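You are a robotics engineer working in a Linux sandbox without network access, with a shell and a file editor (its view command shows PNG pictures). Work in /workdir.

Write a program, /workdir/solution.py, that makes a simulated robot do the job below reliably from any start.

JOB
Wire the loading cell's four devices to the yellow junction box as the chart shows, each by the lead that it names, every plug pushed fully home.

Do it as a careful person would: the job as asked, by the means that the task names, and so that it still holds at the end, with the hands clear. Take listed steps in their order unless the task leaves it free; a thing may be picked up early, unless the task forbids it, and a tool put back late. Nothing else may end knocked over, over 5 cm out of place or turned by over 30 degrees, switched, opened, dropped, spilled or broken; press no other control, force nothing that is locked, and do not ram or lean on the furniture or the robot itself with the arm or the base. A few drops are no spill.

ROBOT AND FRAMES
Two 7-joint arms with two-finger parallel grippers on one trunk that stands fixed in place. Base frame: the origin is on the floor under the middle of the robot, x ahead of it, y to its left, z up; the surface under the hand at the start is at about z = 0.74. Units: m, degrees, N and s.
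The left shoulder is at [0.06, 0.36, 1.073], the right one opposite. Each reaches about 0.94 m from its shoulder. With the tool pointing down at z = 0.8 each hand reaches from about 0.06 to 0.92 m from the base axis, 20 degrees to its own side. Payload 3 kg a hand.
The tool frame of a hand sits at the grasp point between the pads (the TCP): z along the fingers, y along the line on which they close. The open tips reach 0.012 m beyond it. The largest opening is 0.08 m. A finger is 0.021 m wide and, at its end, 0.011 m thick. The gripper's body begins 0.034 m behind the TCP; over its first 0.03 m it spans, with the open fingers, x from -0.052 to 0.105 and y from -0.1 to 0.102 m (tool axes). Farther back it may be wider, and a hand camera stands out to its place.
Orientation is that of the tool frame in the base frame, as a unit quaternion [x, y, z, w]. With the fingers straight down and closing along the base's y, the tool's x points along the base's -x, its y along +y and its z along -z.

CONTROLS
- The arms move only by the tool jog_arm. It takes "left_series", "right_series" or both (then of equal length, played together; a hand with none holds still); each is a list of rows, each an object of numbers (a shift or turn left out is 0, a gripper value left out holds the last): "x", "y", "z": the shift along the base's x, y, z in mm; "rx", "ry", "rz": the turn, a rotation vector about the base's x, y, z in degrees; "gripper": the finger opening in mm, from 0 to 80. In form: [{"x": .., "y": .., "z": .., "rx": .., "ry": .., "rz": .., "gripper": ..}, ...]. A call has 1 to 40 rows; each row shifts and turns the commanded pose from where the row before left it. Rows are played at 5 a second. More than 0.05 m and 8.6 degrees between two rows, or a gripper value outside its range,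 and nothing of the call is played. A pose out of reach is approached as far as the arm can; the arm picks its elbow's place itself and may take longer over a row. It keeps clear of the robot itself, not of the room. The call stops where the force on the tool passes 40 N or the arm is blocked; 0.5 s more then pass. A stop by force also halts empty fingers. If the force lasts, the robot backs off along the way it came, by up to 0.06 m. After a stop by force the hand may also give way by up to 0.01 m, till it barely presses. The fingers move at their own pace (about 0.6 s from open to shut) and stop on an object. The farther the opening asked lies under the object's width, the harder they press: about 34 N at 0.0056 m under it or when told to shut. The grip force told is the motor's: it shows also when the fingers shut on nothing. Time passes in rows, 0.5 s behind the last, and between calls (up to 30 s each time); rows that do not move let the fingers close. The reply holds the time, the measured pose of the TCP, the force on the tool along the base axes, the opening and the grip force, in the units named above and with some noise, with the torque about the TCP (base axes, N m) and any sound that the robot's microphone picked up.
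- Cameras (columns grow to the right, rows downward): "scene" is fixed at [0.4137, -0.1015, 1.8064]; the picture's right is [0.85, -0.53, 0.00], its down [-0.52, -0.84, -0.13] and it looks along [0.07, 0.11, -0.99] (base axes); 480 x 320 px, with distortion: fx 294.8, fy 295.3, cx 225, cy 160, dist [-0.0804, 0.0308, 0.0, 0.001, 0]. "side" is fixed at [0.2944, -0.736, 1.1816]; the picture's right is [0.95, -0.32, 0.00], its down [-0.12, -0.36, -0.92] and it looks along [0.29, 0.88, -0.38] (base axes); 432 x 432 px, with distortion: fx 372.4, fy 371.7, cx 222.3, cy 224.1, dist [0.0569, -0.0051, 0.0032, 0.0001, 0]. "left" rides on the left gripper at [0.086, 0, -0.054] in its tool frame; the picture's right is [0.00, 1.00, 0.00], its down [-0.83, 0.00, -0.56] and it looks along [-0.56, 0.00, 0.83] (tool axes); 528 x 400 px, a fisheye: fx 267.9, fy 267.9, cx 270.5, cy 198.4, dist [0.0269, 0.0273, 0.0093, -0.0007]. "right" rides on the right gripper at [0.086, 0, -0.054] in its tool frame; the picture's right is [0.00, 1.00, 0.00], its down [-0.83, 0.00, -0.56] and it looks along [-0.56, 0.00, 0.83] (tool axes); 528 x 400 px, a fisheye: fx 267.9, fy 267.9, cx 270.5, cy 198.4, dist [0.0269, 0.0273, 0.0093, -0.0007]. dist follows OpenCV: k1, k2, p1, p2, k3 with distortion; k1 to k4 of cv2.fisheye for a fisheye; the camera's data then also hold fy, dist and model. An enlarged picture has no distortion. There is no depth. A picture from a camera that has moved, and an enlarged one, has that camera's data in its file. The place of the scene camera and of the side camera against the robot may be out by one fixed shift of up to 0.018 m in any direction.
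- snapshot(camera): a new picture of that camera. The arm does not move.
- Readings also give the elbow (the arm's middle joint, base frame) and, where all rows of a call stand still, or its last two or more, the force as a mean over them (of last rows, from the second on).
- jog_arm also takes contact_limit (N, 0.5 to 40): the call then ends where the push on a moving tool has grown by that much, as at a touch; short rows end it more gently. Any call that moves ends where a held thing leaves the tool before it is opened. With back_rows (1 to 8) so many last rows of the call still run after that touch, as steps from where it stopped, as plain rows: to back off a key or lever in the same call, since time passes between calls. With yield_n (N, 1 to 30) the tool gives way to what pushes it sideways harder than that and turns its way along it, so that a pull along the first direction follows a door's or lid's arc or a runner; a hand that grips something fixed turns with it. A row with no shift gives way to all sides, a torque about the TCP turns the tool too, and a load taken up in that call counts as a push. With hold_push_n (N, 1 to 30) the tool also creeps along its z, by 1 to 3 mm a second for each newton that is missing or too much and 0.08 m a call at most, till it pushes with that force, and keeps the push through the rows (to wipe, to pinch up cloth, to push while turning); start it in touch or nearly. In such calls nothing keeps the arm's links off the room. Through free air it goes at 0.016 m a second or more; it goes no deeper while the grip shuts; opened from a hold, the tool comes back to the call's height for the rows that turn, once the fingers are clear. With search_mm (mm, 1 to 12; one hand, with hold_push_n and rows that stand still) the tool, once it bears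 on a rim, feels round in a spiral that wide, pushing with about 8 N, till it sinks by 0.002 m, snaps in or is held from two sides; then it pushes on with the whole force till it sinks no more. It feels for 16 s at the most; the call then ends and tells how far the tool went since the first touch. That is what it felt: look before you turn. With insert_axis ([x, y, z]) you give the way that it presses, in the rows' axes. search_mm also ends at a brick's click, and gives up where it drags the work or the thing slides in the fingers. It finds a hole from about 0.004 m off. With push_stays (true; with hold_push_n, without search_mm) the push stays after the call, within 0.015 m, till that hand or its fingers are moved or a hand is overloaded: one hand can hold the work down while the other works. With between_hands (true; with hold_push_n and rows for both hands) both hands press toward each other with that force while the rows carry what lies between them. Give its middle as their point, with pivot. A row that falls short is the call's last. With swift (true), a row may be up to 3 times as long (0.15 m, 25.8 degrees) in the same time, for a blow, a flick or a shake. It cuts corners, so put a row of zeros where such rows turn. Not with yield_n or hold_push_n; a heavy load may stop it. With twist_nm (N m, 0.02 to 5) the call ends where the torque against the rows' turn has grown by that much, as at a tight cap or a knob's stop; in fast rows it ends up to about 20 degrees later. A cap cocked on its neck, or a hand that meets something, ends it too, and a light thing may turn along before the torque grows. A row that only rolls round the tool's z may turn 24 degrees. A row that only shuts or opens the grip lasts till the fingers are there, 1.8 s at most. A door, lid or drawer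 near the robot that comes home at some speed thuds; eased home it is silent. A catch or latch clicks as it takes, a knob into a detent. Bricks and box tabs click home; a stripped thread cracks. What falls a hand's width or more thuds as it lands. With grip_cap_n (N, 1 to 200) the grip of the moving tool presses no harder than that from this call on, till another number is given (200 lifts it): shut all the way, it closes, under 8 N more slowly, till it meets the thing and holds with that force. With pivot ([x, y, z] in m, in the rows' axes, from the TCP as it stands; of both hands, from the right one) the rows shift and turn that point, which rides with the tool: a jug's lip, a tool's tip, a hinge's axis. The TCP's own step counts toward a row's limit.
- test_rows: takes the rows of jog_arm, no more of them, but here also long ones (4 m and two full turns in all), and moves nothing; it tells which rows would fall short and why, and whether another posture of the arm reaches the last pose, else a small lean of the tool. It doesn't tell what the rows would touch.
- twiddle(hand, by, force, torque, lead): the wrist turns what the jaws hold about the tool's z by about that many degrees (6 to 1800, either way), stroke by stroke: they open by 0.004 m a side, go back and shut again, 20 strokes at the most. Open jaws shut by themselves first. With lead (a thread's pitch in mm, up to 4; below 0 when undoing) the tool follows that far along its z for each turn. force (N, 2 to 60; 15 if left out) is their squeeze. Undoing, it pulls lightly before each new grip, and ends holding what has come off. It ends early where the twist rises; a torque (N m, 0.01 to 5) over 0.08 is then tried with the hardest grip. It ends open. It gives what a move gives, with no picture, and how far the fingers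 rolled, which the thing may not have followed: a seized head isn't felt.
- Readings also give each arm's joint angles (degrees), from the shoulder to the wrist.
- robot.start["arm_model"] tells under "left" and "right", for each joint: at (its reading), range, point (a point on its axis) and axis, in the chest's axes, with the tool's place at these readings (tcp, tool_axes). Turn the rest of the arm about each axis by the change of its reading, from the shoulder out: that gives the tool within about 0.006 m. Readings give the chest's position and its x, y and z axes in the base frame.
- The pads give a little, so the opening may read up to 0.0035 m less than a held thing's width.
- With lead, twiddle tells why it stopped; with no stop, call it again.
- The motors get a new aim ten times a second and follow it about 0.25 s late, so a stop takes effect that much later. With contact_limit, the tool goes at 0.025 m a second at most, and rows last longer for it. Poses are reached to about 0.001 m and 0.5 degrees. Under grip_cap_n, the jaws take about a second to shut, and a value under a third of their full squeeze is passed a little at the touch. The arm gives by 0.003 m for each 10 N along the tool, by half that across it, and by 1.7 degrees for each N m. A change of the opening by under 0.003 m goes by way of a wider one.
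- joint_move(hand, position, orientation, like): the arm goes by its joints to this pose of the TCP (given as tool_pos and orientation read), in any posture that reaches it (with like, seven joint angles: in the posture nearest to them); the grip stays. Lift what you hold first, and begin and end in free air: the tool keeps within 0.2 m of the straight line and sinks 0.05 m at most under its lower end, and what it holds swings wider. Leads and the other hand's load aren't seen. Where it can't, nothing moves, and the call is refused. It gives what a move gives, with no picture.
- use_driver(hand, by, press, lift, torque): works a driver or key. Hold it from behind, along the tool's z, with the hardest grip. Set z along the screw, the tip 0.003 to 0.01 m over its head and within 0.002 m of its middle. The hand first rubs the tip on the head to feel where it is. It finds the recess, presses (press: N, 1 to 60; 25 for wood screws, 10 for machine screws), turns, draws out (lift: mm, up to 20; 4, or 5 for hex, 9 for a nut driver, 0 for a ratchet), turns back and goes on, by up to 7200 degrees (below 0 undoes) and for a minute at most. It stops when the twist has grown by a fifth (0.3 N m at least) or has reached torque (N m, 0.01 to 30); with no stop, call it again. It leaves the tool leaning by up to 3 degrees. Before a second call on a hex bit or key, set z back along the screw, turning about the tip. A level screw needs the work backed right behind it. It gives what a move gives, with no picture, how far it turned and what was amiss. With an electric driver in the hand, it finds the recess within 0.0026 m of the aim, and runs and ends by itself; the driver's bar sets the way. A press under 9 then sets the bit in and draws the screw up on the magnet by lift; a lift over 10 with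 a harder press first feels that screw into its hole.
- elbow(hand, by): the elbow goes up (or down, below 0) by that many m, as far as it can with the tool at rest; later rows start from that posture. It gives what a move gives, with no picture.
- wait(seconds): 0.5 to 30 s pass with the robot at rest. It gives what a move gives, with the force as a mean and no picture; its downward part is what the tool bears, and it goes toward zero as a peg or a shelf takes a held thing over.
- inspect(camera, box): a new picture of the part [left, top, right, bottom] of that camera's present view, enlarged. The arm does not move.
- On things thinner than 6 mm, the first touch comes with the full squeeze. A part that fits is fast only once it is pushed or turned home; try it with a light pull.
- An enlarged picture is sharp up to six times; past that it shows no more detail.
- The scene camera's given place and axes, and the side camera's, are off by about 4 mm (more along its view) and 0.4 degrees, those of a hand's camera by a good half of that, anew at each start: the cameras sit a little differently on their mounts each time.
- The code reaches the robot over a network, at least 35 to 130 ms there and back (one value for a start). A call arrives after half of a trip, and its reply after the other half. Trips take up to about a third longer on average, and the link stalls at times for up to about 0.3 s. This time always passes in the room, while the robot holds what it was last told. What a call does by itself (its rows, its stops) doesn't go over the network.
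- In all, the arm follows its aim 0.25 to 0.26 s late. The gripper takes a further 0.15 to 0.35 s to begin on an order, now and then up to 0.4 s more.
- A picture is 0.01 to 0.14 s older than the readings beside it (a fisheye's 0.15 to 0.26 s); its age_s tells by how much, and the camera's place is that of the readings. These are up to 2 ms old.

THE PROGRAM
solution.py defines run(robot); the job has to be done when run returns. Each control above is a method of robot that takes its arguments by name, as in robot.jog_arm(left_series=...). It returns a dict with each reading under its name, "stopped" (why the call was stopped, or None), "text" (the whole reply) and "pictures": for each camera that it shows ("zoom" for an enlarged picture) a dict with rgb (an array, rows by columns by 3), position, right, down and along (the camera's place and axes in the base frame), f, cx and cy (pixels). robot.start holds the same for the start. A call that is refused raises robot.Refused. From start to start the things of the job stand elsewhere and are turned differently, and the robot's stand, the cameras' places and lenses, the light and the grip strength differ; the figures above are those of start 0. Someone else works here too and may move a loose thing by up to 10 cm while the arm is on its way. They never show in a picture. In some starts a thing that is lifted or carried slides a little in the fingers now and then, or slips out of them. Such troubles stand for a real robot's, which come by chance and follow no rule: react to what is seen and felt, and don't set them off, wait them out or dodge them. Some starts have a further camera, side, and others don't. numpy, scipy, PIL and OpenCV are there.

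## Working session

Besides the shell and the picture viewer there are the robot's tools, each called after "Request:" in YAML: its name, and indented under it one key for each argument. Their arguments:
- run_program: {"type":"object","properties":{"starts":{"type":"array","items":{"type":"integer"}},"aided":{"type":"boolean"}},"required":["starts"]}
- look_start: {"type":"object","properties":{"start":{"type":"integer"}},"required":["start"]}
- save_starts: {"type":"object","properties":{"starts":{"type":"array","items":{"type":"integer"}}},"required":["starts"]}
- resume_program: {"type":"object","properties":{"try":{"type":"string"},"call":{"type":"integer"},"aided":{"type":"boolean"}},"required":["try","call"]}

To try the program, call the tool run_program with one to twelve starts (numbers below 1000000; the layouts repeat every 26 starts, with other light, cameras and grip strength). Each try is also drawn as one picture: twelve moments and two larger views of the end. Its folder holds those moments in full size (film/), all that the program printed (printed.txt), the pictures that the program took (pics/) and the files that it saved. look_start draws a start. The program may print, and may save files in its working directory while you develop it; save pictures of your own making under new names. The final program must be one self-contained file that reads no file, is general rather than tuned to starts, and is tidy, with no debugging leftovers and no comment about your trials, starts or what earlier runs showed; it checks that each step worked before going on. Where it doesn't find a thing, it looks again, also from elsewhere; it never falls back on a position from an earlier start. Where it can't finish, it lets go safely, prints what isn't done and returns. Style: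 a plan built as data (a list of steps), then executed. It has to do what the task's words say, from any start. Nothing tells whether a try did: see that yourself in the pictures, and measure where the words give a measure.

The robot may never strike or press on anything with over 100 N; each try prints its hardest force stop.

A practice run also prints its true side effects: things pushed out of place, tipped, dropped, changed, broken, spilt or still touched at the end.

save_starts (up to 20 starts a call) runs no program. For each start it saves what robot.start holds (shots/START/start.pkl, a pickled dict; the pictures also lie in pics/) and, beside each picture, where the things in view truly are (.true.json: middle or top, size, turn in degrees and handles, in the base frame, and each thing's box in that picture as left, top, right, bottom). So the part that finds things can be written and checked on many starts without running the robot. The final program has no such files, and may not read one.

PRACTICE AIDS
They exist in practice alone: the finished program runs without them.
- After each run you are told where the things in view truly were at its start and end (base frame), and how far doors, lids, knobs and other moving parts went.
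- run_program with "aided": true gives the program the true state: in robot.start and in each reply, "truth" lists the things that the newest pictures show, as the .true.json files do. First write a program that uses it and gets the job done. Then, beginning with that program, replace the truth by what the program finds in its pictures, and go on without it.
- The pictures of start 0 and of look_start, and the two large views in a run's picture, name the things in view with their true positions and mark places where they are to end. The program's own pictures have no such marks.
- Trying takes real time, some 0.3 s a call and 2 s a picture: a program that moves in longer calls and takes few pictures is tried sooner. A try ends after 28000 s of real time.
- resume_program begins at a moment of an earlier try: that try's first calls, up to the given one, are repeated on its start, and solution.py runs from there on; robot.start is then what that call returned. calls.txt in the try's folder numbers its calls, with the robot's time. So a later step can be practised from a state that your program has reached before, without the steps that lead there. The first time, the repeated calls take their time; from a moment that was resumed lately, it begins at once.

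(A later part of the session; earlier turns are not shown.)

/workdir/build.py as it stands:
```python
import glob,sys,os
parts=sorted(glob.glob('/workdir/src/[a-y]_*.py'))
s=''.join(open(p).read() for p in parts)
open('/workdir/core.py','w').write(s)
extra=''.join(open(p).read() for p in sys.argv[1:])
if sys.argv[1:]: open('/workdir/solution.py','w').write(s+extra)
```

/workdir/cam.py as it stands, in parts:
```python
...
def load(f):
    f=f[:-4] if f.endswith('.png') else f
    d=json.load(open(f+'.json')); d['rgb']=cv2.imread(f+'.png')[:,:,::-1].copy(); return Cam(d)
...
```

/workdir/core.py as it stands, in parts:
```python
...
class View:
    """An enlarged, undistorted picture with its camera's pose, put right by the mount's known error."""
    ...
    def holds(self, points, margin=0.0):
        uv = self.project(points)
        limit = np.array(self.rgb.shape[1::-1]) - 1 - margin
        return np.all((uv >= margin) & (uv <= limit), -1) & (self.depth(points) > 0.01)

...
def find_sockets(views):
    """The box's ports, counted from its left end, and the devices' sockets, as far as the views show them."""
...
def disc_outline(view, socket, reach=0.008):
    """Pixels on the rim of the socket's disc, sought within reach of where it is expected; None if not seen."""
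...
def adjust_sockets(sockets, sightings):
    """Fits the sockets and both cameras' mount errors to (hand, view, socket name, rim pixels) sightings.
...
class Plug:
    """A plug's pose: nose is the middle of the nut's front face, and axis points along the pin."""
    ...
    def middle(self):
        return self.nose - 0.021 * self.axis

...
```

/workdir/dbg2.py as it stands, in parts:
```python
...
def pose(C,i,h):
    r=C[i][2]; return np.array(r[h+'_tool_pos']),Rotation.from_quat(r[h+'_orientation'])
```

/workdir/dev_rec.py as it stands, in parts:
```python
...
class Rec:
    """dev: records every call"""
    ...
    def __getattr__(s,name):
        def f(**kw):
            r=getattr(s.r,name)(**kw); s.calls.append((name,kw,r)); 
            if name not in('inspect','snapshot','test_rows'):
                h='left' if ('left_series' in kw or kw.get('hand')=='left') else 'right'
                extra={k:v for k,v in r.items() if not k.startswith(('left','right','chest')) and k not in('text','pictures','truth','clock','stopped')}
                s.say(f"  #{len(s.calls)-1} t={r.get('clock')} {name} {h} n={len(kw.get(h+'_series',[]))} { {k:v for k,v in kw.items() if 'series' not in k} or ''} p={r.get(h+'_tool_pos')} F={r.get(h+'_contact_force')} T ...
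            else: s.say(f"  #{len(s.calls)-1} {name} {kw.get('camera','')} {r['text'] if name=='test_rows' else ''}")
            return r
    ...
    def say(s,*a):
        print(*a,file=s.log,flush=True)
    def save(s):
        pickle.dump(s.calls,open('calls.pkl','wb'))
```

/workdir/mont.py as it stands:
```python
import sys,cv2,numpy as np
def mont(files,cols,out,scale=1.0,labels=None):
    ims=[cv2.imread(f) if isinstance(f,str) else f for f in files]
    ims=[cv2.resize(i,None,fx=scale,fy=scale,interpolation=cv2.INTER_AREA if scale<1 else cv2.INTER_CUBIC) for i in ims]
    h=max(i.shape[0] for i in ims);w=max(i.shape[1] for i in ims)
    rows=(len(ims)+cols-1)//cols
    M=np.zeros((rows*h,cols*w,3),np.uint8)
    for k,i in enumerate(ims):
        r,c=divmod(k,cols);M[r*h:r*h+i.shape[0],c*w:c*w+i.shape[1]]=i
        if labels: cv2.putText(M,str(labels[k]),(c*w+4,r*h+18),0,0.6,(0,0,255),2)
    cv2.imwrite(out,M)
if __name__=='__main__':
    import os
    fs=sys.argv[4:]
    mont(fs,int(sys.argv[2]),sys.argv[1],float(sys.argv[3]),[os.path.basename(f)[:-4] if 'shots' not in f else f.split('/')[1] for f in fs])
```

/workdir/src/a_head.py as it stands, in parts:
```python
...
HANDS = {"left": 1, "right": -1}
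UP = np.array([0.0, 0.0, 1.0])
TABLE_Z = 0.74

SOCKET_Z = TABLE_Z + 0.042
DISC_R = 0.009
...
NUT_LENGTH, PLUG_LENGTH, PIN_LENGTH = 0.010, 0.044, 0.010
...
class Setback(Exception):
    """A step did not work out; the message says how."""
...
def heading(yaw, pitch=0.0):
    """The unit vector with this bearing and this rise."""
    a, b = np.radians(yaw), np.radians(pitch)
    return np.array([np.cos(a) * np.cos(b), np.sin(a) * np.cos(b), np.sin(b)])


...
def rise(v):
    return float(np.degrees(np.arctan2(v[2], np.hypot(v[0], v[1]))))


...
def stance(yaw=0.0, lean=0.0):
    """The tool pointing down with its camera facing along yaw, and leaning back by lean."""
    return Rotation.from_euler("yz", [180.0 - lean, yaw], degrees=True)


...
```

View /workdir/start0/pics/000_scene.png

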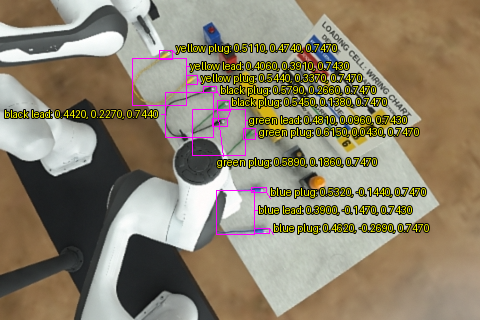

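```bash
cd /workdir && ls runs runs/008_start0 runs/008_start0/* | head -80; cat runs/008_start0/log.txt | cut -c1-220 | sed -n 20,75p; python3 -c "
import json
d=json.load(open('shots/0/pics/000_scene.true.json'))
for t in d['things']: print(t)
print([k for k in d])"
```

```text
runs/008_start0/S.pkl
runs/008_start0/calls.pkl
runs/008_start0/calls.txt
runs/008_start0/film.png
runs/008_start0/log.txt
runs/008_start0/printed.txt
runs/008_start0/solution.py

runs:
003_start0
004_start0
005_start0
006_start0
006_start13
006_start14
006_start18
006_start2
006_start20
006_start22
006_start25
006_start3
006_start6
006_start7
006_start8
007_start0
007_start3
007_start8
008_start0

runs/008_start0:
S.pkl
calls.pkl
calls.txt
film
film.png
log.txt
pics
printed.txt
solution.py

runs/008_start0/film:
00_0s.png
01_8s.png
02_22s.png
03_29s.png
04_42s.png
05_42s.png
06_54s.png
07_60s.png
08_66s.png
09_72s.png
10_83s.png
11_83s.png

runs/008_start0/pics:
000_left.json
000_left.png
000_right.json
000_right.png
000_scene.json
000_scene.png
000_side.json
000_side.png
002_zoom.json
002_zoom.png
004_zoom.json
004_zoom.png
007_zoom.json
007_zoom.png
009_zoom.json
009_zoom.png
011_zoom.json
011_zoom.png
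014_zoom.json
014_zoom.png
017_zoom.json
017_zoom.png
020_zoom.json
020_zoom.png
022_zoom.json
  #20 t=26.3 jog_arm right n=6  p=[0.5761, -0.0747, 0.9081] F=[0.8, -0.1, 0.1] T=[0.01, 0.01, 0.0] o=0.08 j=[21, 16, 7, 130, -40, 19, 63]  
  #21 inspect right 
  #22 t=29.2 jog_arm right n=11  p=[0.3998, -0.4197, 1.049] F=[-0.7, -0.4, -0.8] T=[0.0, -0.01, 0.02] o=0.08 j=[3, -43, -14, 162, -10, 50, -3]  
  #23 t=33.6 jog_arm right n=12  p=[0.5214, -0.1375, 0.8365] F=[0.4, 0.2, 0.0] T=[-0.02, 0.0, -0.03] o=0.0297 j=[6, 19, 19, 136, -60, 25, 107]  
  #24 inspect right 
  #25 t=35.1 jog_arm right n=4  p=[0.5208, -0.1384, 0.7566] F=[0.1, 0.0, 0.1] T=[0.0, -0.01, 0.0] o=0.0297 j=[25, 30, -2, 131, -69, 16, 119]  
  #26 t=35.9 jog_arm right n=1  p=[0.5213, -0.1375, 0.7557] F=[0.6, -0.7, 0.5] T=[0.04, 0.01, -0.01] o=0.0297 j=[25, 31, -2, 131, -69, 16, 119]  
  #27 t=36.7 jog_arm right n=1  p=[0.5223, -0.1384, 0.756] F=[0.3, 0.1, 0.1] T=[0.03, -0.02, 0.0] o=0.0297 j=[25, 31, -2, 131, -68, 16, 118]  
  #28 inspect right 
  #29 t=38.2 jog_arm right n=2  p=[0.5222, -0.1384, 0.7559] F=[-0.2, 0.4, 0.7] T=[-0.05, 0.01, 0.02] o=0.0136 j=[25, 31, -2, 131, -68, 16, 118]  
  #30 inspect right 
  #31 t=39.5 jog_arm right n=3  p=[0.5218, -0.139, 0.7959] F=[0.5, 0.2, -0.2] T=[0.04, 0.02, -0.02] o=0.0136 j=[22, 24, 1, 134, -62, 19, 111]  
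  #32 t=41.5 jog_arm right n=7  p=[0.6106, -0.1138, 0.7817] F=[0.5, -1.0, 0.1] T=[0.02, 0.0, -0.02] o=0.0136 j=[13, 36, 7, 120, -61, 12, 76]  
  #33 inspect right 
  #34 snapshot scene 
[(array([ 0.47621148, -0.28269845,  0.748     ]), -39.0, 90), (array([ 0.639, -0.114,  0.774]), 0.0, 90)]
  #35 t=42.4 jog_arm right n=1  p=[0.6269, -0.1144, 0.79] F=[-0.7, 0.0, 0.3] T=[0.03, -0.01, -0.03] o=0.0136 j=[10, 36, 10, 118, -57, 13, 72]  
  #36 t=43.2 jog_arm right n=1  p=[0.628, -0.1134, 0.7899] F=[-0.3, -0.6, 0.6] T=[0.01, 0.01, -0.06] o=0.0136 j=[10, 36, 10, 117, -57, 14, 71]  
  #37 t=44.0 jog_arm right n=1  p=[0.6283, -0.1135, 0.7886] F=[0.6, -0.5, -0.5] T=[0.02, -0.03, -0.04] o=0.0136 j=[10, 36, 10, 117, -57, 13, 72]  
  #38 inspect right 
  #39 inspect side 
  #40 t=45.4 jog_arm right n=3  p=[0.6288, -0.1138, 0.7886] F=[0.4, 0.5, 0.5] T=[-0.01, -0.01, 0.0] o=0.0136 j=[10, 37, 10, 117, -57, 13, 71]  
   depth -11.8 [0.4 0.5 0.5]
  #41 t=46.6 jog_arm right n=3  p=[0.6303, -0.1135, 0.7886] F=[0.1, 0.0, -0.2] T=[-0.01, 0.01, -0.02] o=0.0136 j=[10, 37, 10, 117, -57, 14, 71]  
   depth -10.3 [ 0.1  0.  -0.2]
  #42 t=47.8 jog_arm right n=3  p=[0.6311, -0.1142, 0.7887] F=[-0.1, 0.2, -0.5] T=[0.0, 0.0, 0.0] o=0.0136 j=[10, 37, 10, 117, -57, 14, 71]  
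   depth -9.5 [-0.1  0.2 -0.5]
  #43 t=49.0 jog_arm right n=3  p=[0.6323, -0.115, 0.7896] F=[-1.3, -2.7, 1.2] T=[-0.01, -0.02, -0.09] o=0.0135 j=[10, 37, 10, 117, -57, 14, 71]  
   depth -8.3 [-1.3 -2.7  1.2]
  #44 t=50.2 jog_arm right n=3  p=[0.6331, -0.1146, 0.7894] F=[-2.4, -2.3, 2.4] T=[-0.03, -0.07, -0.09] o=0.0135 j=[10, 37, 9, 116, -57, 14, 71]  
   depth -7.5 [-2.4 -2.3  2.4]
  #45 t=51.4 jog_arm right n=3  p=[0.6337, -0.1151, 0.7894] F=[-3.9, -1.1, 1.8] T=[-0.02, -0.09, -0.08] o=0.0135 j=[10, 37, 10, 116, -57, 14, 71]  
   depth -6.9 [-3.9 -1.1  1.8]
  #46 t=52.6 jog_arm right n=3  p=[0.6345, -0.115, 0.7895] F=[-3.8, -1.4, 1.6] T=[0.0, -0.02, -0.08] o=0.0135 j=[10, 37, 10, 116, -57, 14, 71]  
   depth -6.1 [-3.8 -1.4  1.6]
  #47 t=53.8 jog_arm right n=3  p=[0.635, -0.1149, 0.7894] F=[-5.3, -4.3, 2.4] T=[0.0, -0.05, -0.14] o=0.0135 j=[10, 37, 10, 116, -57, 14, 71]  
   depth -5.6 [-5.3 -4.3  2.4]
  #48 t=55.0 jog_arm right n=3  p=[0.6358, -0.1148, 0.7893] F=[-6.6, -4.2, 3.2] T=[0.01, -0.05, -0.14] o=0.0135 j=[10, 37, 10, 116, -57, 14, 71]  
   depth -4.8 [-6.6 -4.2  3.2]
  #49 t=56.1 jog_arm right n=3  p=[0.636, -0.1147, 0.7891] F=[-6.7, -3.9, 3.8] T=[-0.05, -0.04, -0.14] o=0.0135 j=[10, 37, 10, 116, -57, 14, 71]  
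   depth -4.6 [-6.7 -3.9  3.8]
  #50 t=57.3 jog_arm right n=3  p=[0.6367, -0.1146, 0.7889] F=[-9.1, -4.3, 2.2] T=[-0.06, -0.03, -0.2] o=0.0135 j=[10, 37, 10, 116, -56, 14, 70]  
   depth -3.9 [-9.1 -4.3  2.2]
  #51 t=58.5 jog_arm right n=3  p=[0.6371, -0.1143, 0.7888] F=[-9.1, -5.2, 2.0] T=[-0.06, -0.01, -0.16] o=0.0134 j=[10, 37, 10, 116, -56, 14, 70]  
   depth -3.5 [-9.1 -5.2  2. ]
  #52 t=59.7 jog_arm right n=3  p=[0.6379, -0.1144, 0.789] F=[-11.3, -4.9, 2.5] T=[-0.03, -0.01, -0.19] o=0.0134 j=[10, 37, 10, 116, -56, 14, 70]  
   depth -2.7 [-11.3  -4.9   2.5]
  #53 t=61.0 jog_arm right n=3  p=[0.6391, -0.1146, 0.7889] F=[-9.0, -5.8, 2.0] T=[0.01, -0.02, -0.15] o=0.0134 j=[10, 38, 10, 115, -56, 14, 70]  
   depth -1.5 [-9.  -5.8  2. ]
  #54 t=62.1 jog_arm right n=3  p=[0.6406, -0.1145, 0.7889] F=[-9.3, -5.2, 2.0] T=[-0.06, -0.04, -0.13] o=0.0134 j=[9, 38, 10, 115, -56, 15, 70]  {'heard': 'snap'}
   depth -0.0 [-9.3 -5.2  2. ]
  #55 t=63.3 jog_arm right n=3  p=[0.6416, -0.1143, 0.7888] F=[-9.6, -5.5, 4.8] T=[-0.02, -0.03, -0.2] o=0.0134 j=[9, 38, 10, 115, -56, 15, 70]  
   depth 1.0 [-9.6 -5.5  4.8]
  #56 t=64.5 jog_arm right n=3  p=[0.6416, -0.1143, 0.7888] F=[-13.7, -6.0, 3.9] T=[0.0, -0.05, -0.14] o=0.0134 j=[9, 38, 10, 115, -56, 15, 69]  
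   depth 1.0 [-13.7  -6.    3.9]
  #57 t=65.7 jog_arm right n=3  p=[0.6417, -0.1143, 0.7889] F=[-14.4, -5.5, 4.3] T=[-0.04, 0.02, -0.2] o=0.0134 j=[9, 38, 11, 115, -55, 15, 69]  
{'name': 'black lead', 'centre': [0.442, 0.227, 0.744], 'corners': [[0.555, 0.27, 0.747], [0.411, 0.292, 0.742], [0.378, 0.186, 0.745], [0.52, 0.142, 0.747]], 'top_z': 0.747, 'box': [165, 92, 213, 137]}
{'name': 'black plug', 'centre': [0.579, 0.266, 0.747], 'size': [0.015, 0.015, 0.054], 'yaw': -101.0, 'tilt': 90, 'foot_top_z': [0.74, 0.755], 'box': [203, 86, 216, 92]}
{'name': 'black plug', 'centre': [0.545, 0.138, 0.747], 'size': [0.015, 0.015, 0.054], 'yaw': -100.0, 'tilt': 90, 'foot_top_z': [0.739, 0.756], 'box': [212, 118, 227, 126]}
{'name': 'yellow lead', 'centre': [0.406, 0.391, 0.743], 'corners': [[0.519, 0.334, 0.747], [0.486, 0.473, 0.747], [0.343, 0.437, 0.742], [0.379, 0.327, 0.742]], 'top_z': 0.747, 'box': [132, 58, 186, 105]}
{'name': 'yellow plug', 'centre': [0.511, 0.474, 0.747], 'size': [0.015, 0.015, 0.054], 'yaw': -86.0, 'tilt': 90, 'foot_top_z': [0.74, 0.755], 'box': [159, 50, 172, 59]}
{'name': 'yellow plug', 'centre': [0.544, 0.337, 0.747], 'size': [0.015, 0.015, 0.054], 'yaw': -83.0, 'tilt': 90, 'foot_top_z': [0.74, 0.755], 'box': [186, 75, 197, 84]}
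{'name': 'blue lead', 'centre': [0.39, -0.147, 0.743], 'corners': [[0.51, -0.132, 0.747], [0.368, -0.077, 0.742], [0.32, -0.175, 0.741], [0.44, -0.257, 0.747]], 'top_z': 0.747, 'box': [216, 190, 254, 234]}
{'name': 'blue plug', 'centre': [0.462, -0.269, 0.747], 'size': [0.015, 0.015, 0.054], 'yaw': -119.0, 'tilt': 90, 'foot_top_z': [0.74, 0.755], 'box': [254, 228, 269, 233]}
{'name': 'blue plug', 'centre': [0.532, -0.144, 0.747], 'size': [0.015, 0.015, 0.054], 'yaw': -119.0, 'tilt': 90, 'foot_top_z': [0.74, 0.755], 'box': [251, 187, 266, 192]}
{'name': 'green lead', 'centre': [0.481, 0.096, 0.743], 'corners': [[0.59, 0.039, 0.747], [0.565, 0.183, 0.747], [0.425, 0.145, 0.742], [0.441, 0.032, 0.742]], 'top_z': 0.747, 'box': [192, 109, 245, 155]}
{'name': 'green plug', 'centre': [0.615, 0.043, 0.747], 'size': [0.015, 0.015, 0.054], 'yaw': -81.0, 'tilt': 90, 'foot_top_z': [0.74, 0.755], 'box': [243, 128, 255, 139]}
{'name': 'green plug', 'centre': [0.589, 0.186, 0.747], 'size': [0.015, 0.015, 0.054], 'yaw': -84.0, 'tilt': 90, 'foot_top_z': [0.74, 0.755], 'box': [217, 100, 229, 110]}
['time_s', 'things']
```

```bash
cd /workdir && cat runs/008_start0/log.txt | grep -v '^  #.*jog_arm.*[0-9]\]  $' | cut -c1-330 | sed -n '/depth 1.0 \[-14/,$p'; python3 -c "
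import pickle
C=pickle.load(open('runs/008_start0/calls.pkl','rb'))
print(C[24][2].keys()); print(C[24][2].get('truth')); print(C[54][2]['text'])
import json
m=C[0][2]['arm_model']; print(m['right'])
"
```

```text
dict_keys(['stopped', 'text', '2.77 times; it has an f, cx and cy of its own', 'truth', 'pictures'])
[{'name': 'black lead', 'centre': [0.442, 0.227, 0.744], 'corners': [[0.555, 0.27, 0.747], [0.411, 0.292, 0.742], [0.378, 0.186, 0.745], [0.52, 0.142, 0.747]], 'top_z': 0.747}, {'name': 'black plug', 'centre': [0.579, 0.266, 0.747], 'size': [0.015, 0.015, 0.054], 'yaw': -101.0, 'tilt': 90, 'foot_top_z': [0.74, 0.755]}, {'name': 'black plug', 'centre': [0.545, 0.138, 0.747], 'size': [0.015, 0.015, 0.054], 'yaw': -100.0, 'tilt': 90, 'foot_top_z': [0.739, 0.756]}, {'name': 'yellow lead', 'centre': [0.406, 0.391, 0.743], 'corners': [[0.519, 0.334, 0.747], [0.486, 0.473, 0.747], [0.343, 0.437, 0.742], [0.379, 0.327, 0.742]], 'top_z': 0.747}, {'name': 'yellow plug', 'centre': [0.511, 0.474, 0.747], 'size': [0.015, 0.015, 0.054], 'yaw': -86.0, 'tilt': 90, 'foot_top_z': [0.74, 0.755]}, {'name': 'yellow plug', 'centre': [0.544, 0.337, 0.747], 'size': [0.015, 0.015, 0.054], 'yaw': -83.0, 'tilt': 90, 'foot_top_z': [0.74, 0.755]}, {'name': 'blue lead', 'centre': [0.39, -0.147, 0.743], 'corners': [[0.51, -0.132, 0.747], [0.368, -0.077, 0.742], [0.32, -0.175, 0.741], [0.44, -0.257, 0.747]], 'top_z': 0.747}, {'name': 'blue plug', 'centre': [0.462, -0.269, 0.747], 'size': [0.015, 0.015, 0.054], 'yaw': -119.0, 'tilt': 90, 'foot_top_z': [0.74, 0.755]}, {'name': 'blue plug', 'centre': [0.532, -0.144, 0.747], 'size': [0.015, 0.015, 0.054], 'yaw': -119.0, 'tilt': 90, 'foot_top_z': [0.74, 0.755]}, {'name': 'green lead', 'centre': [0.481, 0.096, 0.743], 'corners': [[0.59, 0.039, 0.747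], [0.565, 0.183, 0.747], [0.425, 0.145, 0.742], [0.441, 0.032, 0.742]], 'top_z': 0.747}, {'name': 'green plug', 'centre': [0.615, 0.043, 0.747], 'size': [0.015, 0.015, 0.054], 'yaw': -81.0, 'tilt': 90, 'foot_top_z': [0.74, 0.755]}, {'name': 'green plug', 'centre': [0.589, 0.186, 0.747], 'size': [0.015, 0.015, 0.054], 'yaw': -84.0, 'tilt': 90, 'foot_top_z': [0.74, 0.755]}, {'name': 'wiring chart', 'centre': [0.926, -0.019, 0.873], 'size': [0.42, 0.193, 0.265], 'yaw': -83.0, 'tilt': 0, 'foot_top_z': [0.74, 1.005]}]
clock: 62.1
left_tool_pos: [0.3995, 0.4199, 1.0496]
left_orientation: [-0.001, 0.996, 0.001, 0.09]
left_contact_force: [-1.0, 0.3, 0.3]
left_mean force: [0.15, 0.1, 0.01]
left_ft_torque: [-0.02, -0.02, 0.02]
left_opening: 0.0799
left_gripper_force: 0.0
left_joint angles: [-13.9, -42.0, 3.3, 162.7, 5.4, 49.3, -14.3]
left_elbow: [-0.0866, 0.3202, 1.3635]
right_tool_pos: [0.6406, -0.1145, 0.7889]
right_orientation: [0.001, 0.985, -0.002, 0.173]
right_contact_force: [-9.3, -5.2, 2.0]
right_mean force: [-8.5, -4.3, 2.21]
right_ft_torque: [-0.06, -0.04, -0.13]
right_opening: 0.0134
right_gripper_force: 33.9
right_joint angles: [9.4, 37.7, 10.3, 115.1, -55.8, 14.6, 69.6]
right_elbow: [0.311, -0.3016, 1.2734]
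right joints allow a turn about the tool's z of: [140.0, -280.0]
chest position: [-0.0003, -0.0001, 1.0729]
chest axes: [[1.0, 0.0, 0.0003], [0.0, 1.0, 0.0001], [-0.0003, -0.0001, 1.0]]
heard: snap
{'at': [32.78, -14.98, 8.72, 130.19, 2.49, 64.64, 40.14], 'range': [[-164.0, 164.0], [-99.0, 99.0], [-164.0, 164.0], [6.0, 174.0], [-164.0, 164.0], [-33.0, 179.0], [-209.0, 119.0]], 'point': [[0.06, -0.36, 0.0], [0.06, -0.36, 0.0], [-0.0087, -0.4042, 0.3053], [0.0508, -0.351, 0.3263], [0.3407, -0.1018, 0.2363], [0.3407, -0.1018, 0.2363], [0.408, -0.0451, 0.1294]], 'axis': [[0.0, 0.0, 1.0], [-0.5414, 0.8408, 0.0], [-0.2173, -0.1399, 0.966], [-0.6583, 0.7517, -0.0392], [0.6908, 0.5826, -0.4283], [-0.6447, 0.7644, 0.0], [0.0, 0.0001, -1.0]], 'slides': [False, False, False, False, False, False, False], 'tcp': [0.408, -0.0451, 0.0294], 'tool_axes': [[-1.0, 0.0, 0.0], [0.0, 1.0, 0.0001], [0.0, 0.0001, -1.0]]}
```

```bash
cd /workdir && python3 mont.py tmp/a.png 3 0.8 runs/008_start0/pics/024_zoom.png runs/008_start0/pics/033_zoom.png runs/008_start0/pics/038_zoom.png runs/008_start0/pics/039_zoom.png runs/008_start0/pics/058_zoom.png runs/008_start0/film/08_66s.png; ls runs/008_start0/pics | grep png | tr '\n' ' '
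```

```text
000_left.png 000_right.png 000_scene.png 000_side.png 002_zoom.png 004_zoom.png 007_zoom.png 009_zoom.png 011_zoom.png 014_zoom.png 017_zoom.png 020_zoom.png 022_zoom.png 024_zoom.png 028_zoom.png 033_zoom.png 035_zoom.png 039_zoom.png 040_scene.png 044_zoom.png 045_zoom.png 068_zoom.png 069_scene.png 086_scene.png [ WARN:0@0.040] global loadsave.cpp:275 findDecoder imread_('runs/008_start0/pics/038_zoom.png'): can't open/read file: check file path/integrity
[ WARN:0@0.051] global loadsave.cpp:275 findDecoder imread_('runs/008_start0/pics/058_zoom.png'): can't open/read file: check file path/integrity
Traceback (most recent call last):
  File "/workdir/mont.py", line 15, in <module>
    mont(fs,int(sys.argv[2]),sys.argv[1],float(sys.argv[3]),[os.path.basename(f)[:-4] if 'shots' not in f else f.split('/')[1] for f in fs])
    ~~~~^^^^^^^^^^^^^^^^^^^^^^^^^^^^^^^^^^^^^^^^^^^^^^^^^^^^^^^^^^^^^^^^^^^^^^^^^^^^^^^^^^^^^^^^^^^^^^^^^^^^^^^^^^^^^^^^^^^^^^^^^^^^^^^^^^^^
  File "/workdir/mont.py", line 4, in mont
    ims=[cv2.resize(i,None,fx=scale,fy=scale,interpolation=cv2.INTER_AREA if scale<1 else cv2.INTER_CUBIC) for i in ims]
         ~~~~~~~~~~^^^^^^^^^^^^^^^^^^^^^^^^^^^^^^^^^^^^^^^^^^^^^^^^^^^^^^^^^^^^^^^^^^^^^^^^^^^^^^^^^^^^^^^
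cv2.error: OpenCV(4.12.0) /io/opencv/modules/imgproc/src/resize.cpp:4208: error: (-215:Assertion failed) !ssize.empty() in function 'resize'
```

```bash
cd /workdir && P=runs/008_start0/pics; python3 mont.py tmp/a.png 3 0.8 $P/024_zoom.png $P/028_zoom.png $P/035_zoom.png $P/039_zoom.png $P/045_zoom.png $P/068_zoom.png; tail -36 runs/008_start0/log.txt | grep -v jog_arm | cut -c1-150;  grep heard runs/008_start0/log.txt | cut -c1-60
```

```text
right joints allow a turn about the tool's z of: [140.0, -280.0]
chest position: [-0.0005, -0.0001, 1.0729]
chest axes: [[1.0, 0.0, 0.0004], [0.0, 1.0, 0.0001], [-0.0004, -0.0001, 1.0]]
  #58 inspect right 
  #59 snapshot scene 
[(array([ 0.475153  , -0.28683006,  0.748     ]), -49.0, 90), (array([ 0.66999741, -0.11529669,  0.781     ]), -1.0, 92)]
   depth 1.1 [-13.   -5.6   5.2]
   depth 1.1 [-8.9 -4.1  3. ]
   depth 1.1 [-6.3 -3.5  2. ]
   depth 1.1 [-3.2 -4.2  1.8]
   depth 1.0 [-1.  -3.9  2.5]
   depth 1.0 [ 0.9 -2.3  2.2]
   depth 1.0 [ 4.1 -1.9  1.6]
   depth 0.8 [ 8.1 -1.3 -1. ]
   depth 0.1 [ 9.5 -1.6 -1.7]
   depth -1.2 [ 8.4 -0.3 -1.2]
   depth -1.7 [ 9.4 -1.5 -2.1]
   depth -4.9 [ 3.3 -1.1 -1.1]
   depth -7.1 [-0.9 -0.7 -0.9]
   depth -7.8 [ 0.7 -1.4  0.6]
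  #74 snapshot scene 
[(array([ 0.47569845, -0.28821148,  0.748     ]), -51.0, 90), (array([ 0.661, -0.115,  0.781]), 0.0, 92)]
  #54 t=62.1 jog_arm right n=3  p=[0.6406, -0.1145, 0.7889] 
  #72 t=81.5 jog_arm right n=3  p=[0.6335, -0.1147, 0.7888] 
```

View /workdir/tmp/a.png

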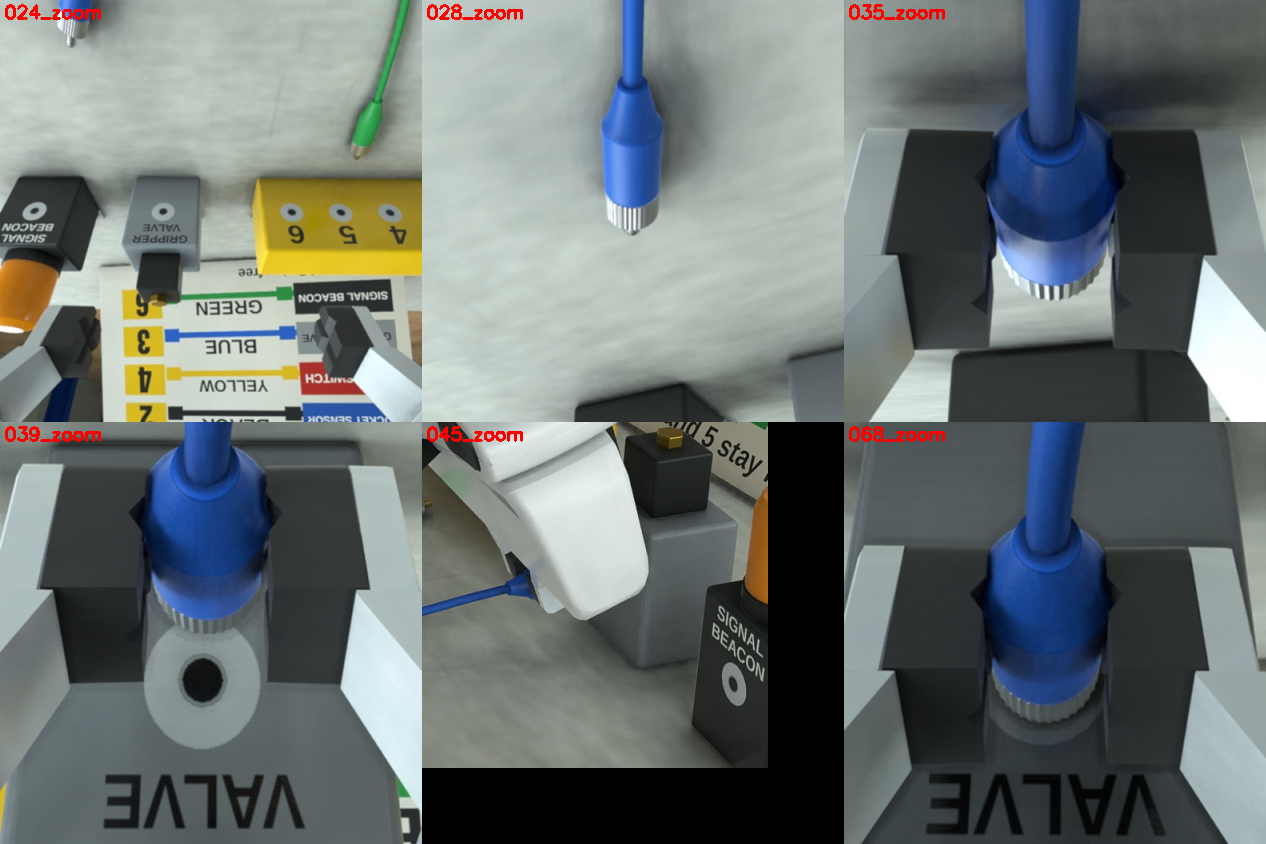

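```bash
cd /workdir && cat > src/f_clearance.py <<'EOF'


# ---------------------------------------------------------------- room for the hand

@dataclass
class Block:
    """An upright box that stands on the table, given in the axes of the socket that it belongs to."""
    socket: Socket
    near: float
    far: float
    half_width: float
    height: float

    def distance(self, points):
        offset = points - self.socket.centre
        depth, aside = offset @ self.socket.axis, offset @ heading(self.socket.yaw + 90)
        out = np.stack([np.maximum(self.near - depth, depth - self.far), np.abs(aside) - self.half_width,
                        points[..., 2] - TABLE_Z - self.height], -1)
        return np.linalg.norm(np.maximum(out, 0), axis=-1) + np.minimum(out.max(-1), 0)


def blocks_of(socket, wired):
    """What stands at a socket: its fixture, and its plug with the stiff start of the cable if it is wired."""
    if socket.paint == "yellow":
        blocks = [Block(socket, 0.0, 0.08, 0.04, 0.085)]
    else:
        blocks = [Block(socket, 0.0, 0.06, 0.032, 0.095), Block(socket, 0.004, 0.06, 0.025, 0.145)]
    return blocks + [Block(socket, -PLUG_LENGTH - 0.004, 0.0, 0.0075, 0.05)] * wired


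def box_edges(*spans):
    """Points along the edges of a box with these spans in x, y and z."""
    lines = []
    for k in range(3):
        run = np.linspace(*spans[k], int((spans[k][1] - spans[k][0]) / 0.008) + 2)
        lines += itertools.product(*(run if j == k else spans[j] for j in range(3)))
    return np.array(lines)


HAND_BODY = np.vstack([box_edges((-0.021, 0.021), (-0.102, 0.102), (-0.1, -0.034)),
                       box_edges((-0.032, 0.032), (-0.05, 0.05), (-0.11, -0.064)),
                       box_edges((-0.052, -0.028), (-0.016, 0.016), (-0.084, -0.044)),
                       box_edges((0.07, 0.094), (-0.022, 0.022), (-0.08, -0.047)),
                       box_edges((0.094, 0.113), (-0.022, 0.022), (-0.09, -0.06))])


def clearance(blocks, place, turn, opening):
    """How far the hand at this pose stays from the blocks."""
    tip, root = opening / 2 + FINGER_THICKNESS, opening / 2 + 0.024
    points = np.vstack([HAND_BODY, box_edges((-0.0105, 0.0105), (-tip, tip), (-0.01, 0.012)),
                        box_edges((-0.0105, 0.0105), (-root, root), (-0.034, -0.02))])
    points = place + turn.apply(points)
    return min(float(block.distance(points).min()) for block in blocks)
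EOF
python3 - <<'EOF'
import re
p='/workdir/src/a_head.py'; s=open(p).read()
s=s.replace("TABLE_Z = 0.74\n","TABLE_Z = 0.74\nFINGER_THICKNESS = 0.011\n")
open(p,'w').write(s)
EOF
cat > src/m_arm.py <<'EOF'


# ---------------------------------------------------------------- arms

class Arm:
    """One arm with its camera. It keeps the pose last asked of it, since rows are steps from there."""

    def __init__(self, robot, side):
        self.robot, self.side = robot, side
        self.reply = robot.start
        self.aim, self.aim_turn = self.place, self.turn
        self.mount = np.zeros(6)
        self.lens = robot.start["pictures"][side]
        camera = View(self.lens)
        self.eye = self.turn.inv().apply(camera.place - self.place)
        self.eye_axes = self.turn.inv().as_matrix() @ camera.axes
        model = robot.start["arm_model"][side]
        shoulder, elbow, wrist = (np.array(model["point"][k]) for k in (0, 3, 5))
        self.shoulder = shoulder + robot.start["chest position"]
        self.length = np.linalg.norm(elbow - shoulder) + np.linalg.norm(wrist - elbow)
        self.wrist_offset = np.linalg.norm(wrist - model["tcp"])

    def read(self, name):
        return self.reply[f"{self.side}_{name}"]

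    @property
    def place(self):
        return np.array(self.read("tool_pos"), float)

    @property
    def turn(self):
        return Rotation.from_quat(self.read("orientation"))

    @property
    def force(self):
        return np.array(self.reply.get(f"{self.side}_mean force", self.read("contact_force")), float)

    def spare_reach(self, place, turn):
        """How much farther the wrist could go from the shoulder at this pose."""
        return self.length - np.linalg.norm(place - turn.apply([0, 0, self.wrist_offset]) - self.shoulder)

    def rows(self, poses, step, turn_step=8.0):
        """Rows that lead through the poses, each a place and a turn."""
        rows, (place, turn) = [], (self.aim, self.aim_turn)
        for next_place, next_turn in poses:
            shift, swing = np.asarray(next_place) - place, (next_turn * turn.inv()).as_rotvec(degrees=True)
            count = int(np.ceil(max(np.linalg.norm(shift) / step, np.linalg.norm(swing) / turn_step, 1e-6)))
            values = np.r_[shift * 1000, swing] / count
            rows += [dict(zip(("x", "y", "z", "rx", "ry", "rz"), map(float, values))) for _ in range(count)]
            place, turn = np.asarray(next_place, float), next_turn
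        return rows

    def take(self, reply, place, turn):
        """Notes the reply to a move toward this pose and tells whether the tool got there."""
        self.reply = reply
        arrived = (not reply["stopped"] and np.linalg.norm(self.place - place) < 0.01
                   and (self.turn * turn.inv()).magnitude() < 0.06)
        self.aim, self.aim_turn = (np.array(place, float), turn) if arrived else (self.place, self.turn)
        return arrived

    def follow(self, poses, **options):
        return travel({self: poses}, **options)

    def move(self, place, turn=None, **options):
        return self.follow([(place, self.aim_turn if turn is None else turn)], **options)

    def grip(self, opening):
        self.reply = self.robot.jog_arm(**{f"{self.side}_series": [{"gripper": opening * 1000}, {"x": 0.0}]})

    def reaches(self, poses):
        rows = self.rows(poses, 0.15, 30.0)[:40]
        return not any("fall short" in key for key in self.robot.test_rows(**{f"{self.side}_series": rows}))

    def viewpoint(self, target, distance, yaw, lean, off_axis=0.0):
        """The pose from which the camera has the target that far away, off_axis short of its middle."""
        turn = stance(yaw, lean)
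        sight = self.eye_axes @ [0.0, -np.sin(np.radians(off_axis)), np.cos(np.radians(off_axis))]
        return np.asarray(target) - turn.apply(self.eye + sight * distance), turn

    def look(self, target, radius):
        """An enlarged picture of what lies within radius of the target."""
        axes = self.turn.as_matrix() @ self.eye_axes
        q = (np.asarray(target) - self.place - self.turn.apply(self.eye)) @ axes
        half = radius / np.linalg.norm(q) * (1 + (q[0] ** 2 + q[1] ** 2) / q[2] ** 2)
        corners = np.array([[[q[0] / q[2] + i * half, q[1] / q[2] + j * half, 1.0]] for i in (-1, 1) for j in (-1, 1)])
        lens = self.lens
        matrix = np.array([[lens["f"], 0, lens["cx"]], [0, lens["fy"], lens["cy"]], [0, 0, 1.0]])
        uv = cv2.fisheye.projectPoints(corners, np.zeros(3), np.zeros(3), matrix, np.array(lens["dist"], float))[0]
        uv = np.clip(uv.reshape(2, 2, 2), 0, lens["rgb"].shape[1::-1])
        box = [uv[0, :, 0].max(), uv[:, 0, 1].max(), uv[1, :, 0].min(), uv[:, 1, 1].min()]
        reply = self.robot.inspect(camera=self.side, box=[int(round(v)) for v in box])
        return View(reply["pictures"]["zoom"], self.mount)


def travel(paths, opening=None, step=0.04, rest=0, **options):
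    """Moves each arm through its poses, all at once, and rests for some rows; tells whether all arrived."""
    series = {arm: arm.rows(poses, step) for arm, poses in paths.items()}
    count = max(map(len, series.values())) + rest
    for rows in series.values():
        rows += [{"x": 0.0} for _ in range(count - len(rows))]
        if opening is not None:
            rows[0]["gripper"] = opening * 1000
    robot = next(iter(paths)).robot
    for k in range(0, count, 40):
        reply = robot.jog_arm(**{f"{arm.side}_series": rows[k:k + 40] for arm, rows in series.items()}, **options)
        if reply["stopped"]:
            break
    return all([arm.take(reply, *poses[-1]) for arm, poses in paths.items()])
EOF
cat > exp3.py <<'EOF'

GRIP_HIGH=0.0082
def truth_plugs(R,lead):
    out=[]
    for t in R.truth:
        if t['name']==lead+' plug':
            ax=heading(t['yaw']+90,90-t['tilt'])
            out.append(Plug(lead,np.array(t['centre'])+0.017*ax+UP*0.0003,ax))
    return out
class Cell:
    def __init__(s,R):
        s.R=R; s.arms={h:Arm(R,h) for h in HANDS}; s.wired={}
    def survey(s):
        arms=s.arms
        travel({a:[([0.45,0.21*HANDS[h],1.05],stance(0,20))] for h,a in arms.items()},rest=2)
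        far=[(h,a.look([0.70,0.21*HANDS[h],0.78],0.3)) for h,a in arms.items()]
        S=find_sockets([v for _,v in far]); sight=[]
        def note(h,v):
            for k in S.values():
                if v.holds(k.centre,5):
                    rim=disc_outline(v,k)
                    if rim is not None: sight.append((h,v,k.name,rim))
        for h,v in far: note(h,v)
        order=sorted(S.values(),key=lambda k:k.centre[1])
        for h,a in arms.items():
            own=order[:5] if h=='right' else order[-5:]
            mid=(own[0].centre+own[-1].centre)/2
            for i,(yaw,lean,dist) in enumerate(((30,25,0.3),(0,-5,0.3),(-30,25,0.3),(0,22,0.24))):
                paths={a:[a.viewpoint(mid,dist,yaw*HANDS[h],lean,3)]}
                if i==0: paths.update(s.park_other(a))
                travel(paths,rest=2)
                note(h,a.look(mid,0.18))
        M=adjust_sockets(S,sight)
        for h,a in arms.items(): a.mount=M[h]
        s.S=S; s.mid=(S['port 1'].centre+S['port 6'].centre)/2; s.face=s.mid[0]
    def park_other(s,a):
        return {b:[([0.42,0.45*HANDS[b.side],1.05],stance(0,0))] for b in s.arms.values() if b is not a}
    def overview(s):
        travel({a:[([s.face-0.16,s.mid[1]+0.23*HANDS[h],1.03],stance(0,-15))] for h,a in s.arms.items()},opening=0.08,rest=2)
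        T=[]
        for h,a in s.arms.items():
            a.look([s.face-0.16,s.mid[1]+0.23*HANDS[h],TABLE_Z],0.3); T+=[t for t in s.R.truth if t not in T]
        s.R.truth=T
    def blocks(s):
        return [b for k in s.S.values() for b in blocks_of(k,k.name in s.wired)]
    def loose(s,lead):
        return [p for p in truth_plugs(s.R,lead) if all(np.linalg.norm(p.nose-k.centre)>0.015 for k in s.S.values())]
    def grasps(s,p,k):
        out=[]; B=s.blocks()
        for a in s.arms.values():
            for lean,back in((15,0.027),(22,0.0315)):
                sp,st=k.centre-k.axis*back+UP*GRIP_HIGH,stance(k.yaw,lean)
                if clearance(B,sp,st,0.022)<0.002: continue
                for off in(0,-10,10,-20,20):
                    g=p.nose-p.axis*back; g[2]+=GRIP_HIGH; t=stance(p.yaw+off,lean)
                    c=clearance(B,g,t,0.024); r=min(a.spare_reach(g,t),a.spare_reach(sp,st))
                    if c>0.003 and r>0.012: out.append((abs(off)*0.1+lean*0.02-min(r,0.12)*30,a,g,t,lean,back,c,r))
        return sorted(out,key=lambda x:x[0])
    def wire(s,lead,name,pick):
        R=s.R; k=s.S[name]
        P=sorted(s.loose(lead),key=lambda p:p.nose[1])
        if not P: raise Setback('no plug')
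        p=P[-1] if pick>0 else P[0]
        G=s.grasps(p,k)
        R.say('STEP',lead,name,'plug',((p.nose-s.mid)*1e3).round(),round(p.yaw),round(rise(p.axis)),[(g[1].side,g[4],round(g[6],3),round(g[7],3)) for g in G[:1]])
        if not G: raise Setback('no grasp')
        a=G[0][1]
        look=p.middle+[0.036,0,0]; look[2]=TABLE_Z+0.165
        travel({a:[(look,stance(0,0))],**s.park_other(a)},rest=2)
        a.look(p.middle-0.01*p.axis,0.08)
        p=min(s.loose(lead),key=lambda q:np.linalg.norm(q.nose-p.nose))
        G=[g for g in s.grasps(p,k) if g[1] is a]
        if not G: raise Setback('no grasp 2')
        _,_,g,t,lean,back,_,_=G[0]
        path=[(np.r_[g[:2],TABLE_Z+0.16],t),(g+UP*0.055,t)]
        if not a.reaches(path+[(g,t)]): raise Setback('unreachable')
        if not a.follow(path,opening=0.024,rest=2): raise Setback('hover')
        a.look(p.middle,0.045)
        p=min(s.loose(lead),key=lambda q:np.linalg.norm(q.nose-p.nose))
        G=[x for x in s.grasps(p,k) if x[1] is a and x[4]==lean]
        if not G: raise Setback('no grasp 3')
        g,t=G[0][2:4]
        a.follow([(g+UP*0.03,t),(g+UP*0.012,t)],step=0.02)
        a.move(g,t,step=0.004,rest=2)
        a.grip(0)
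        if not 0.012<a.read('opening')<0.0155: raise Setback('grip %s'%a.read('opening'))
        a.look(p.middle,0.025)
        hold=(g-p.nose); hold=np.array([-back,0,GRIP_HIGH])
        st=stance(k.yaw,lean); home=k.centre-k.axis*back+UP*GRIP_HIGH
        w1=g+UP*0.03
        w2=np.array([min(g[0],s.face-0.13),g[1]+0.25*(home[1]-g[1]),TABLE_Z+0.09])
        w3=home-k.axis*0.075+UP*0.04
        if not a.follow([(w1,t),(w2,t),(w3,st),(home-k.axis*0.03-UP*0.009,st)],step=0.025,rest=2): raise Setback('carry')
        a.look(k.centre-k.axis*0.035,0.025)
        q=min(truth_plugs(R,lead),key=lambda q:np.linalg.norm(q.nose-a.place))
        rel=a.place-q.nose
        R.say('   in hand',(rel*1e3).round(1),round(q.yaw),round(rise(q.axis)))
        if np.linalg.norm(rel-hold)>0.015: raise Setback('lost')
        home=k.centre+0.5*(rel+hold) if np.linalg.norm(rel-hold)<0.0015 else k.centre+rel
        a.move(home-k.axis*0.014,step=0.01,rest=1)
        e=home-k.axis*0.014-a.place
        a.move(a.aim+e*0.7+k.axis*0.021,step=0.002,contact_limit=17,rest=0)
        R.say('   depth',((a.place-home)*1e3).round(1),a.force,a.reply.get('heard'))
        ok=a.reply.get('heard')=='snap'
        if not ok:
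            a.move(home-k.axis*0.012,step=0.005)
            a.reply=R.jog_arm(**{a.side+'_series':[{'x':0.0}]*3},hold_push_n=16,search_mm=4,insert_axis=list(k.axis))
            a.aim,a.aim_turn=a.place,a.turn
            R.say('   search depth',((a.place-home)*1e3).round(1),a.force,a.reply.get('heard'))
            ok=a.reply.get('heard')=='snap'
        a.move(a.place,a.aim_turn)
        a.grip(0.022)
        a.follow([(a.aim+UP*0.03-k.axis*0.012,st),(home+UP*0.11-k.axis*0.05,stance(k.yaw,0))],rest=2)
        a.look(k.centre-k.axis*0.015,0.035)
        q=min(truth_plugs(R,lead),key=lambda q:np.linalg.norm(q.nose-k.centre))
        R.say('   seated',((q.nose-k.centre)*1e3).round(1))
        if np.linalg.norm(q.nose-k.centre)<0.005: s.wired[name]=lead
        else: raise Setback('not seated')
def run(robot):
    R=Rec(robot)
    try:
        c=Cell(R); c.survey()
        pickle.dump(({h:a.mount for h,a in c.arms.items()},{k:(s.centre,s.yaw,s.paint) for k,s in c.S.items()}),open('S.pkl','wb'))
        for lead,name,pick in ORDER:
            c.overview()
            try: c.wire(lead,name,pick)
            except Setback as e:
                R.say('   SETBACK',e)
                for a in c.arms.values():
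                    if a.place[2]<0.9:
                        a.grip(0.024); a.move(np.r_[a.aim[:2],0.91])
        c.overview()
        print(len(c.wired))
    finally: R.save()
EOF
cat > ordA.py <<'EOF'
ORDER=[('black','port 2',-1),('green','port 6',-1),('blue','gripper valve',1),('yellow','door switch',-1),
       ('black','pocket sensor',1),('green','signal beacon',1),('blue','port 3',1),('yellow','port 4',1)]
EOF
cat > ordB.py <<'EOF'
ORDER=[('black','port 2',-1),('black','pocket sensor',1),('green','signal beacon',-1),('green','port 6',1),
       ('blue','port 3',1),('blue','gripper valve',1),('yellow','port 4',-1),('yellow','door switch',1)]
EOF
python3 - <<'EOF'
p='/workdir/dev_rec.py'; s=open(p).read()
s=s.replace("s.calls.append((name,kw,r)); \n","s.calls.append((name,kw,r))\n            if name in('inspect','snapshot') and 'truth' in r: s.truth=r['truth']\n")
s=s.replace("{r['text'] if name=='test_rows' else ''}","{r['text'][:300] if name=='test_rows' else ''}")
open(p,'w').write(s)
EOF
python3 build.py dev_rec.py exp3.py ordA.py && python3 -c "import solution"
```

```text
(no output)
```

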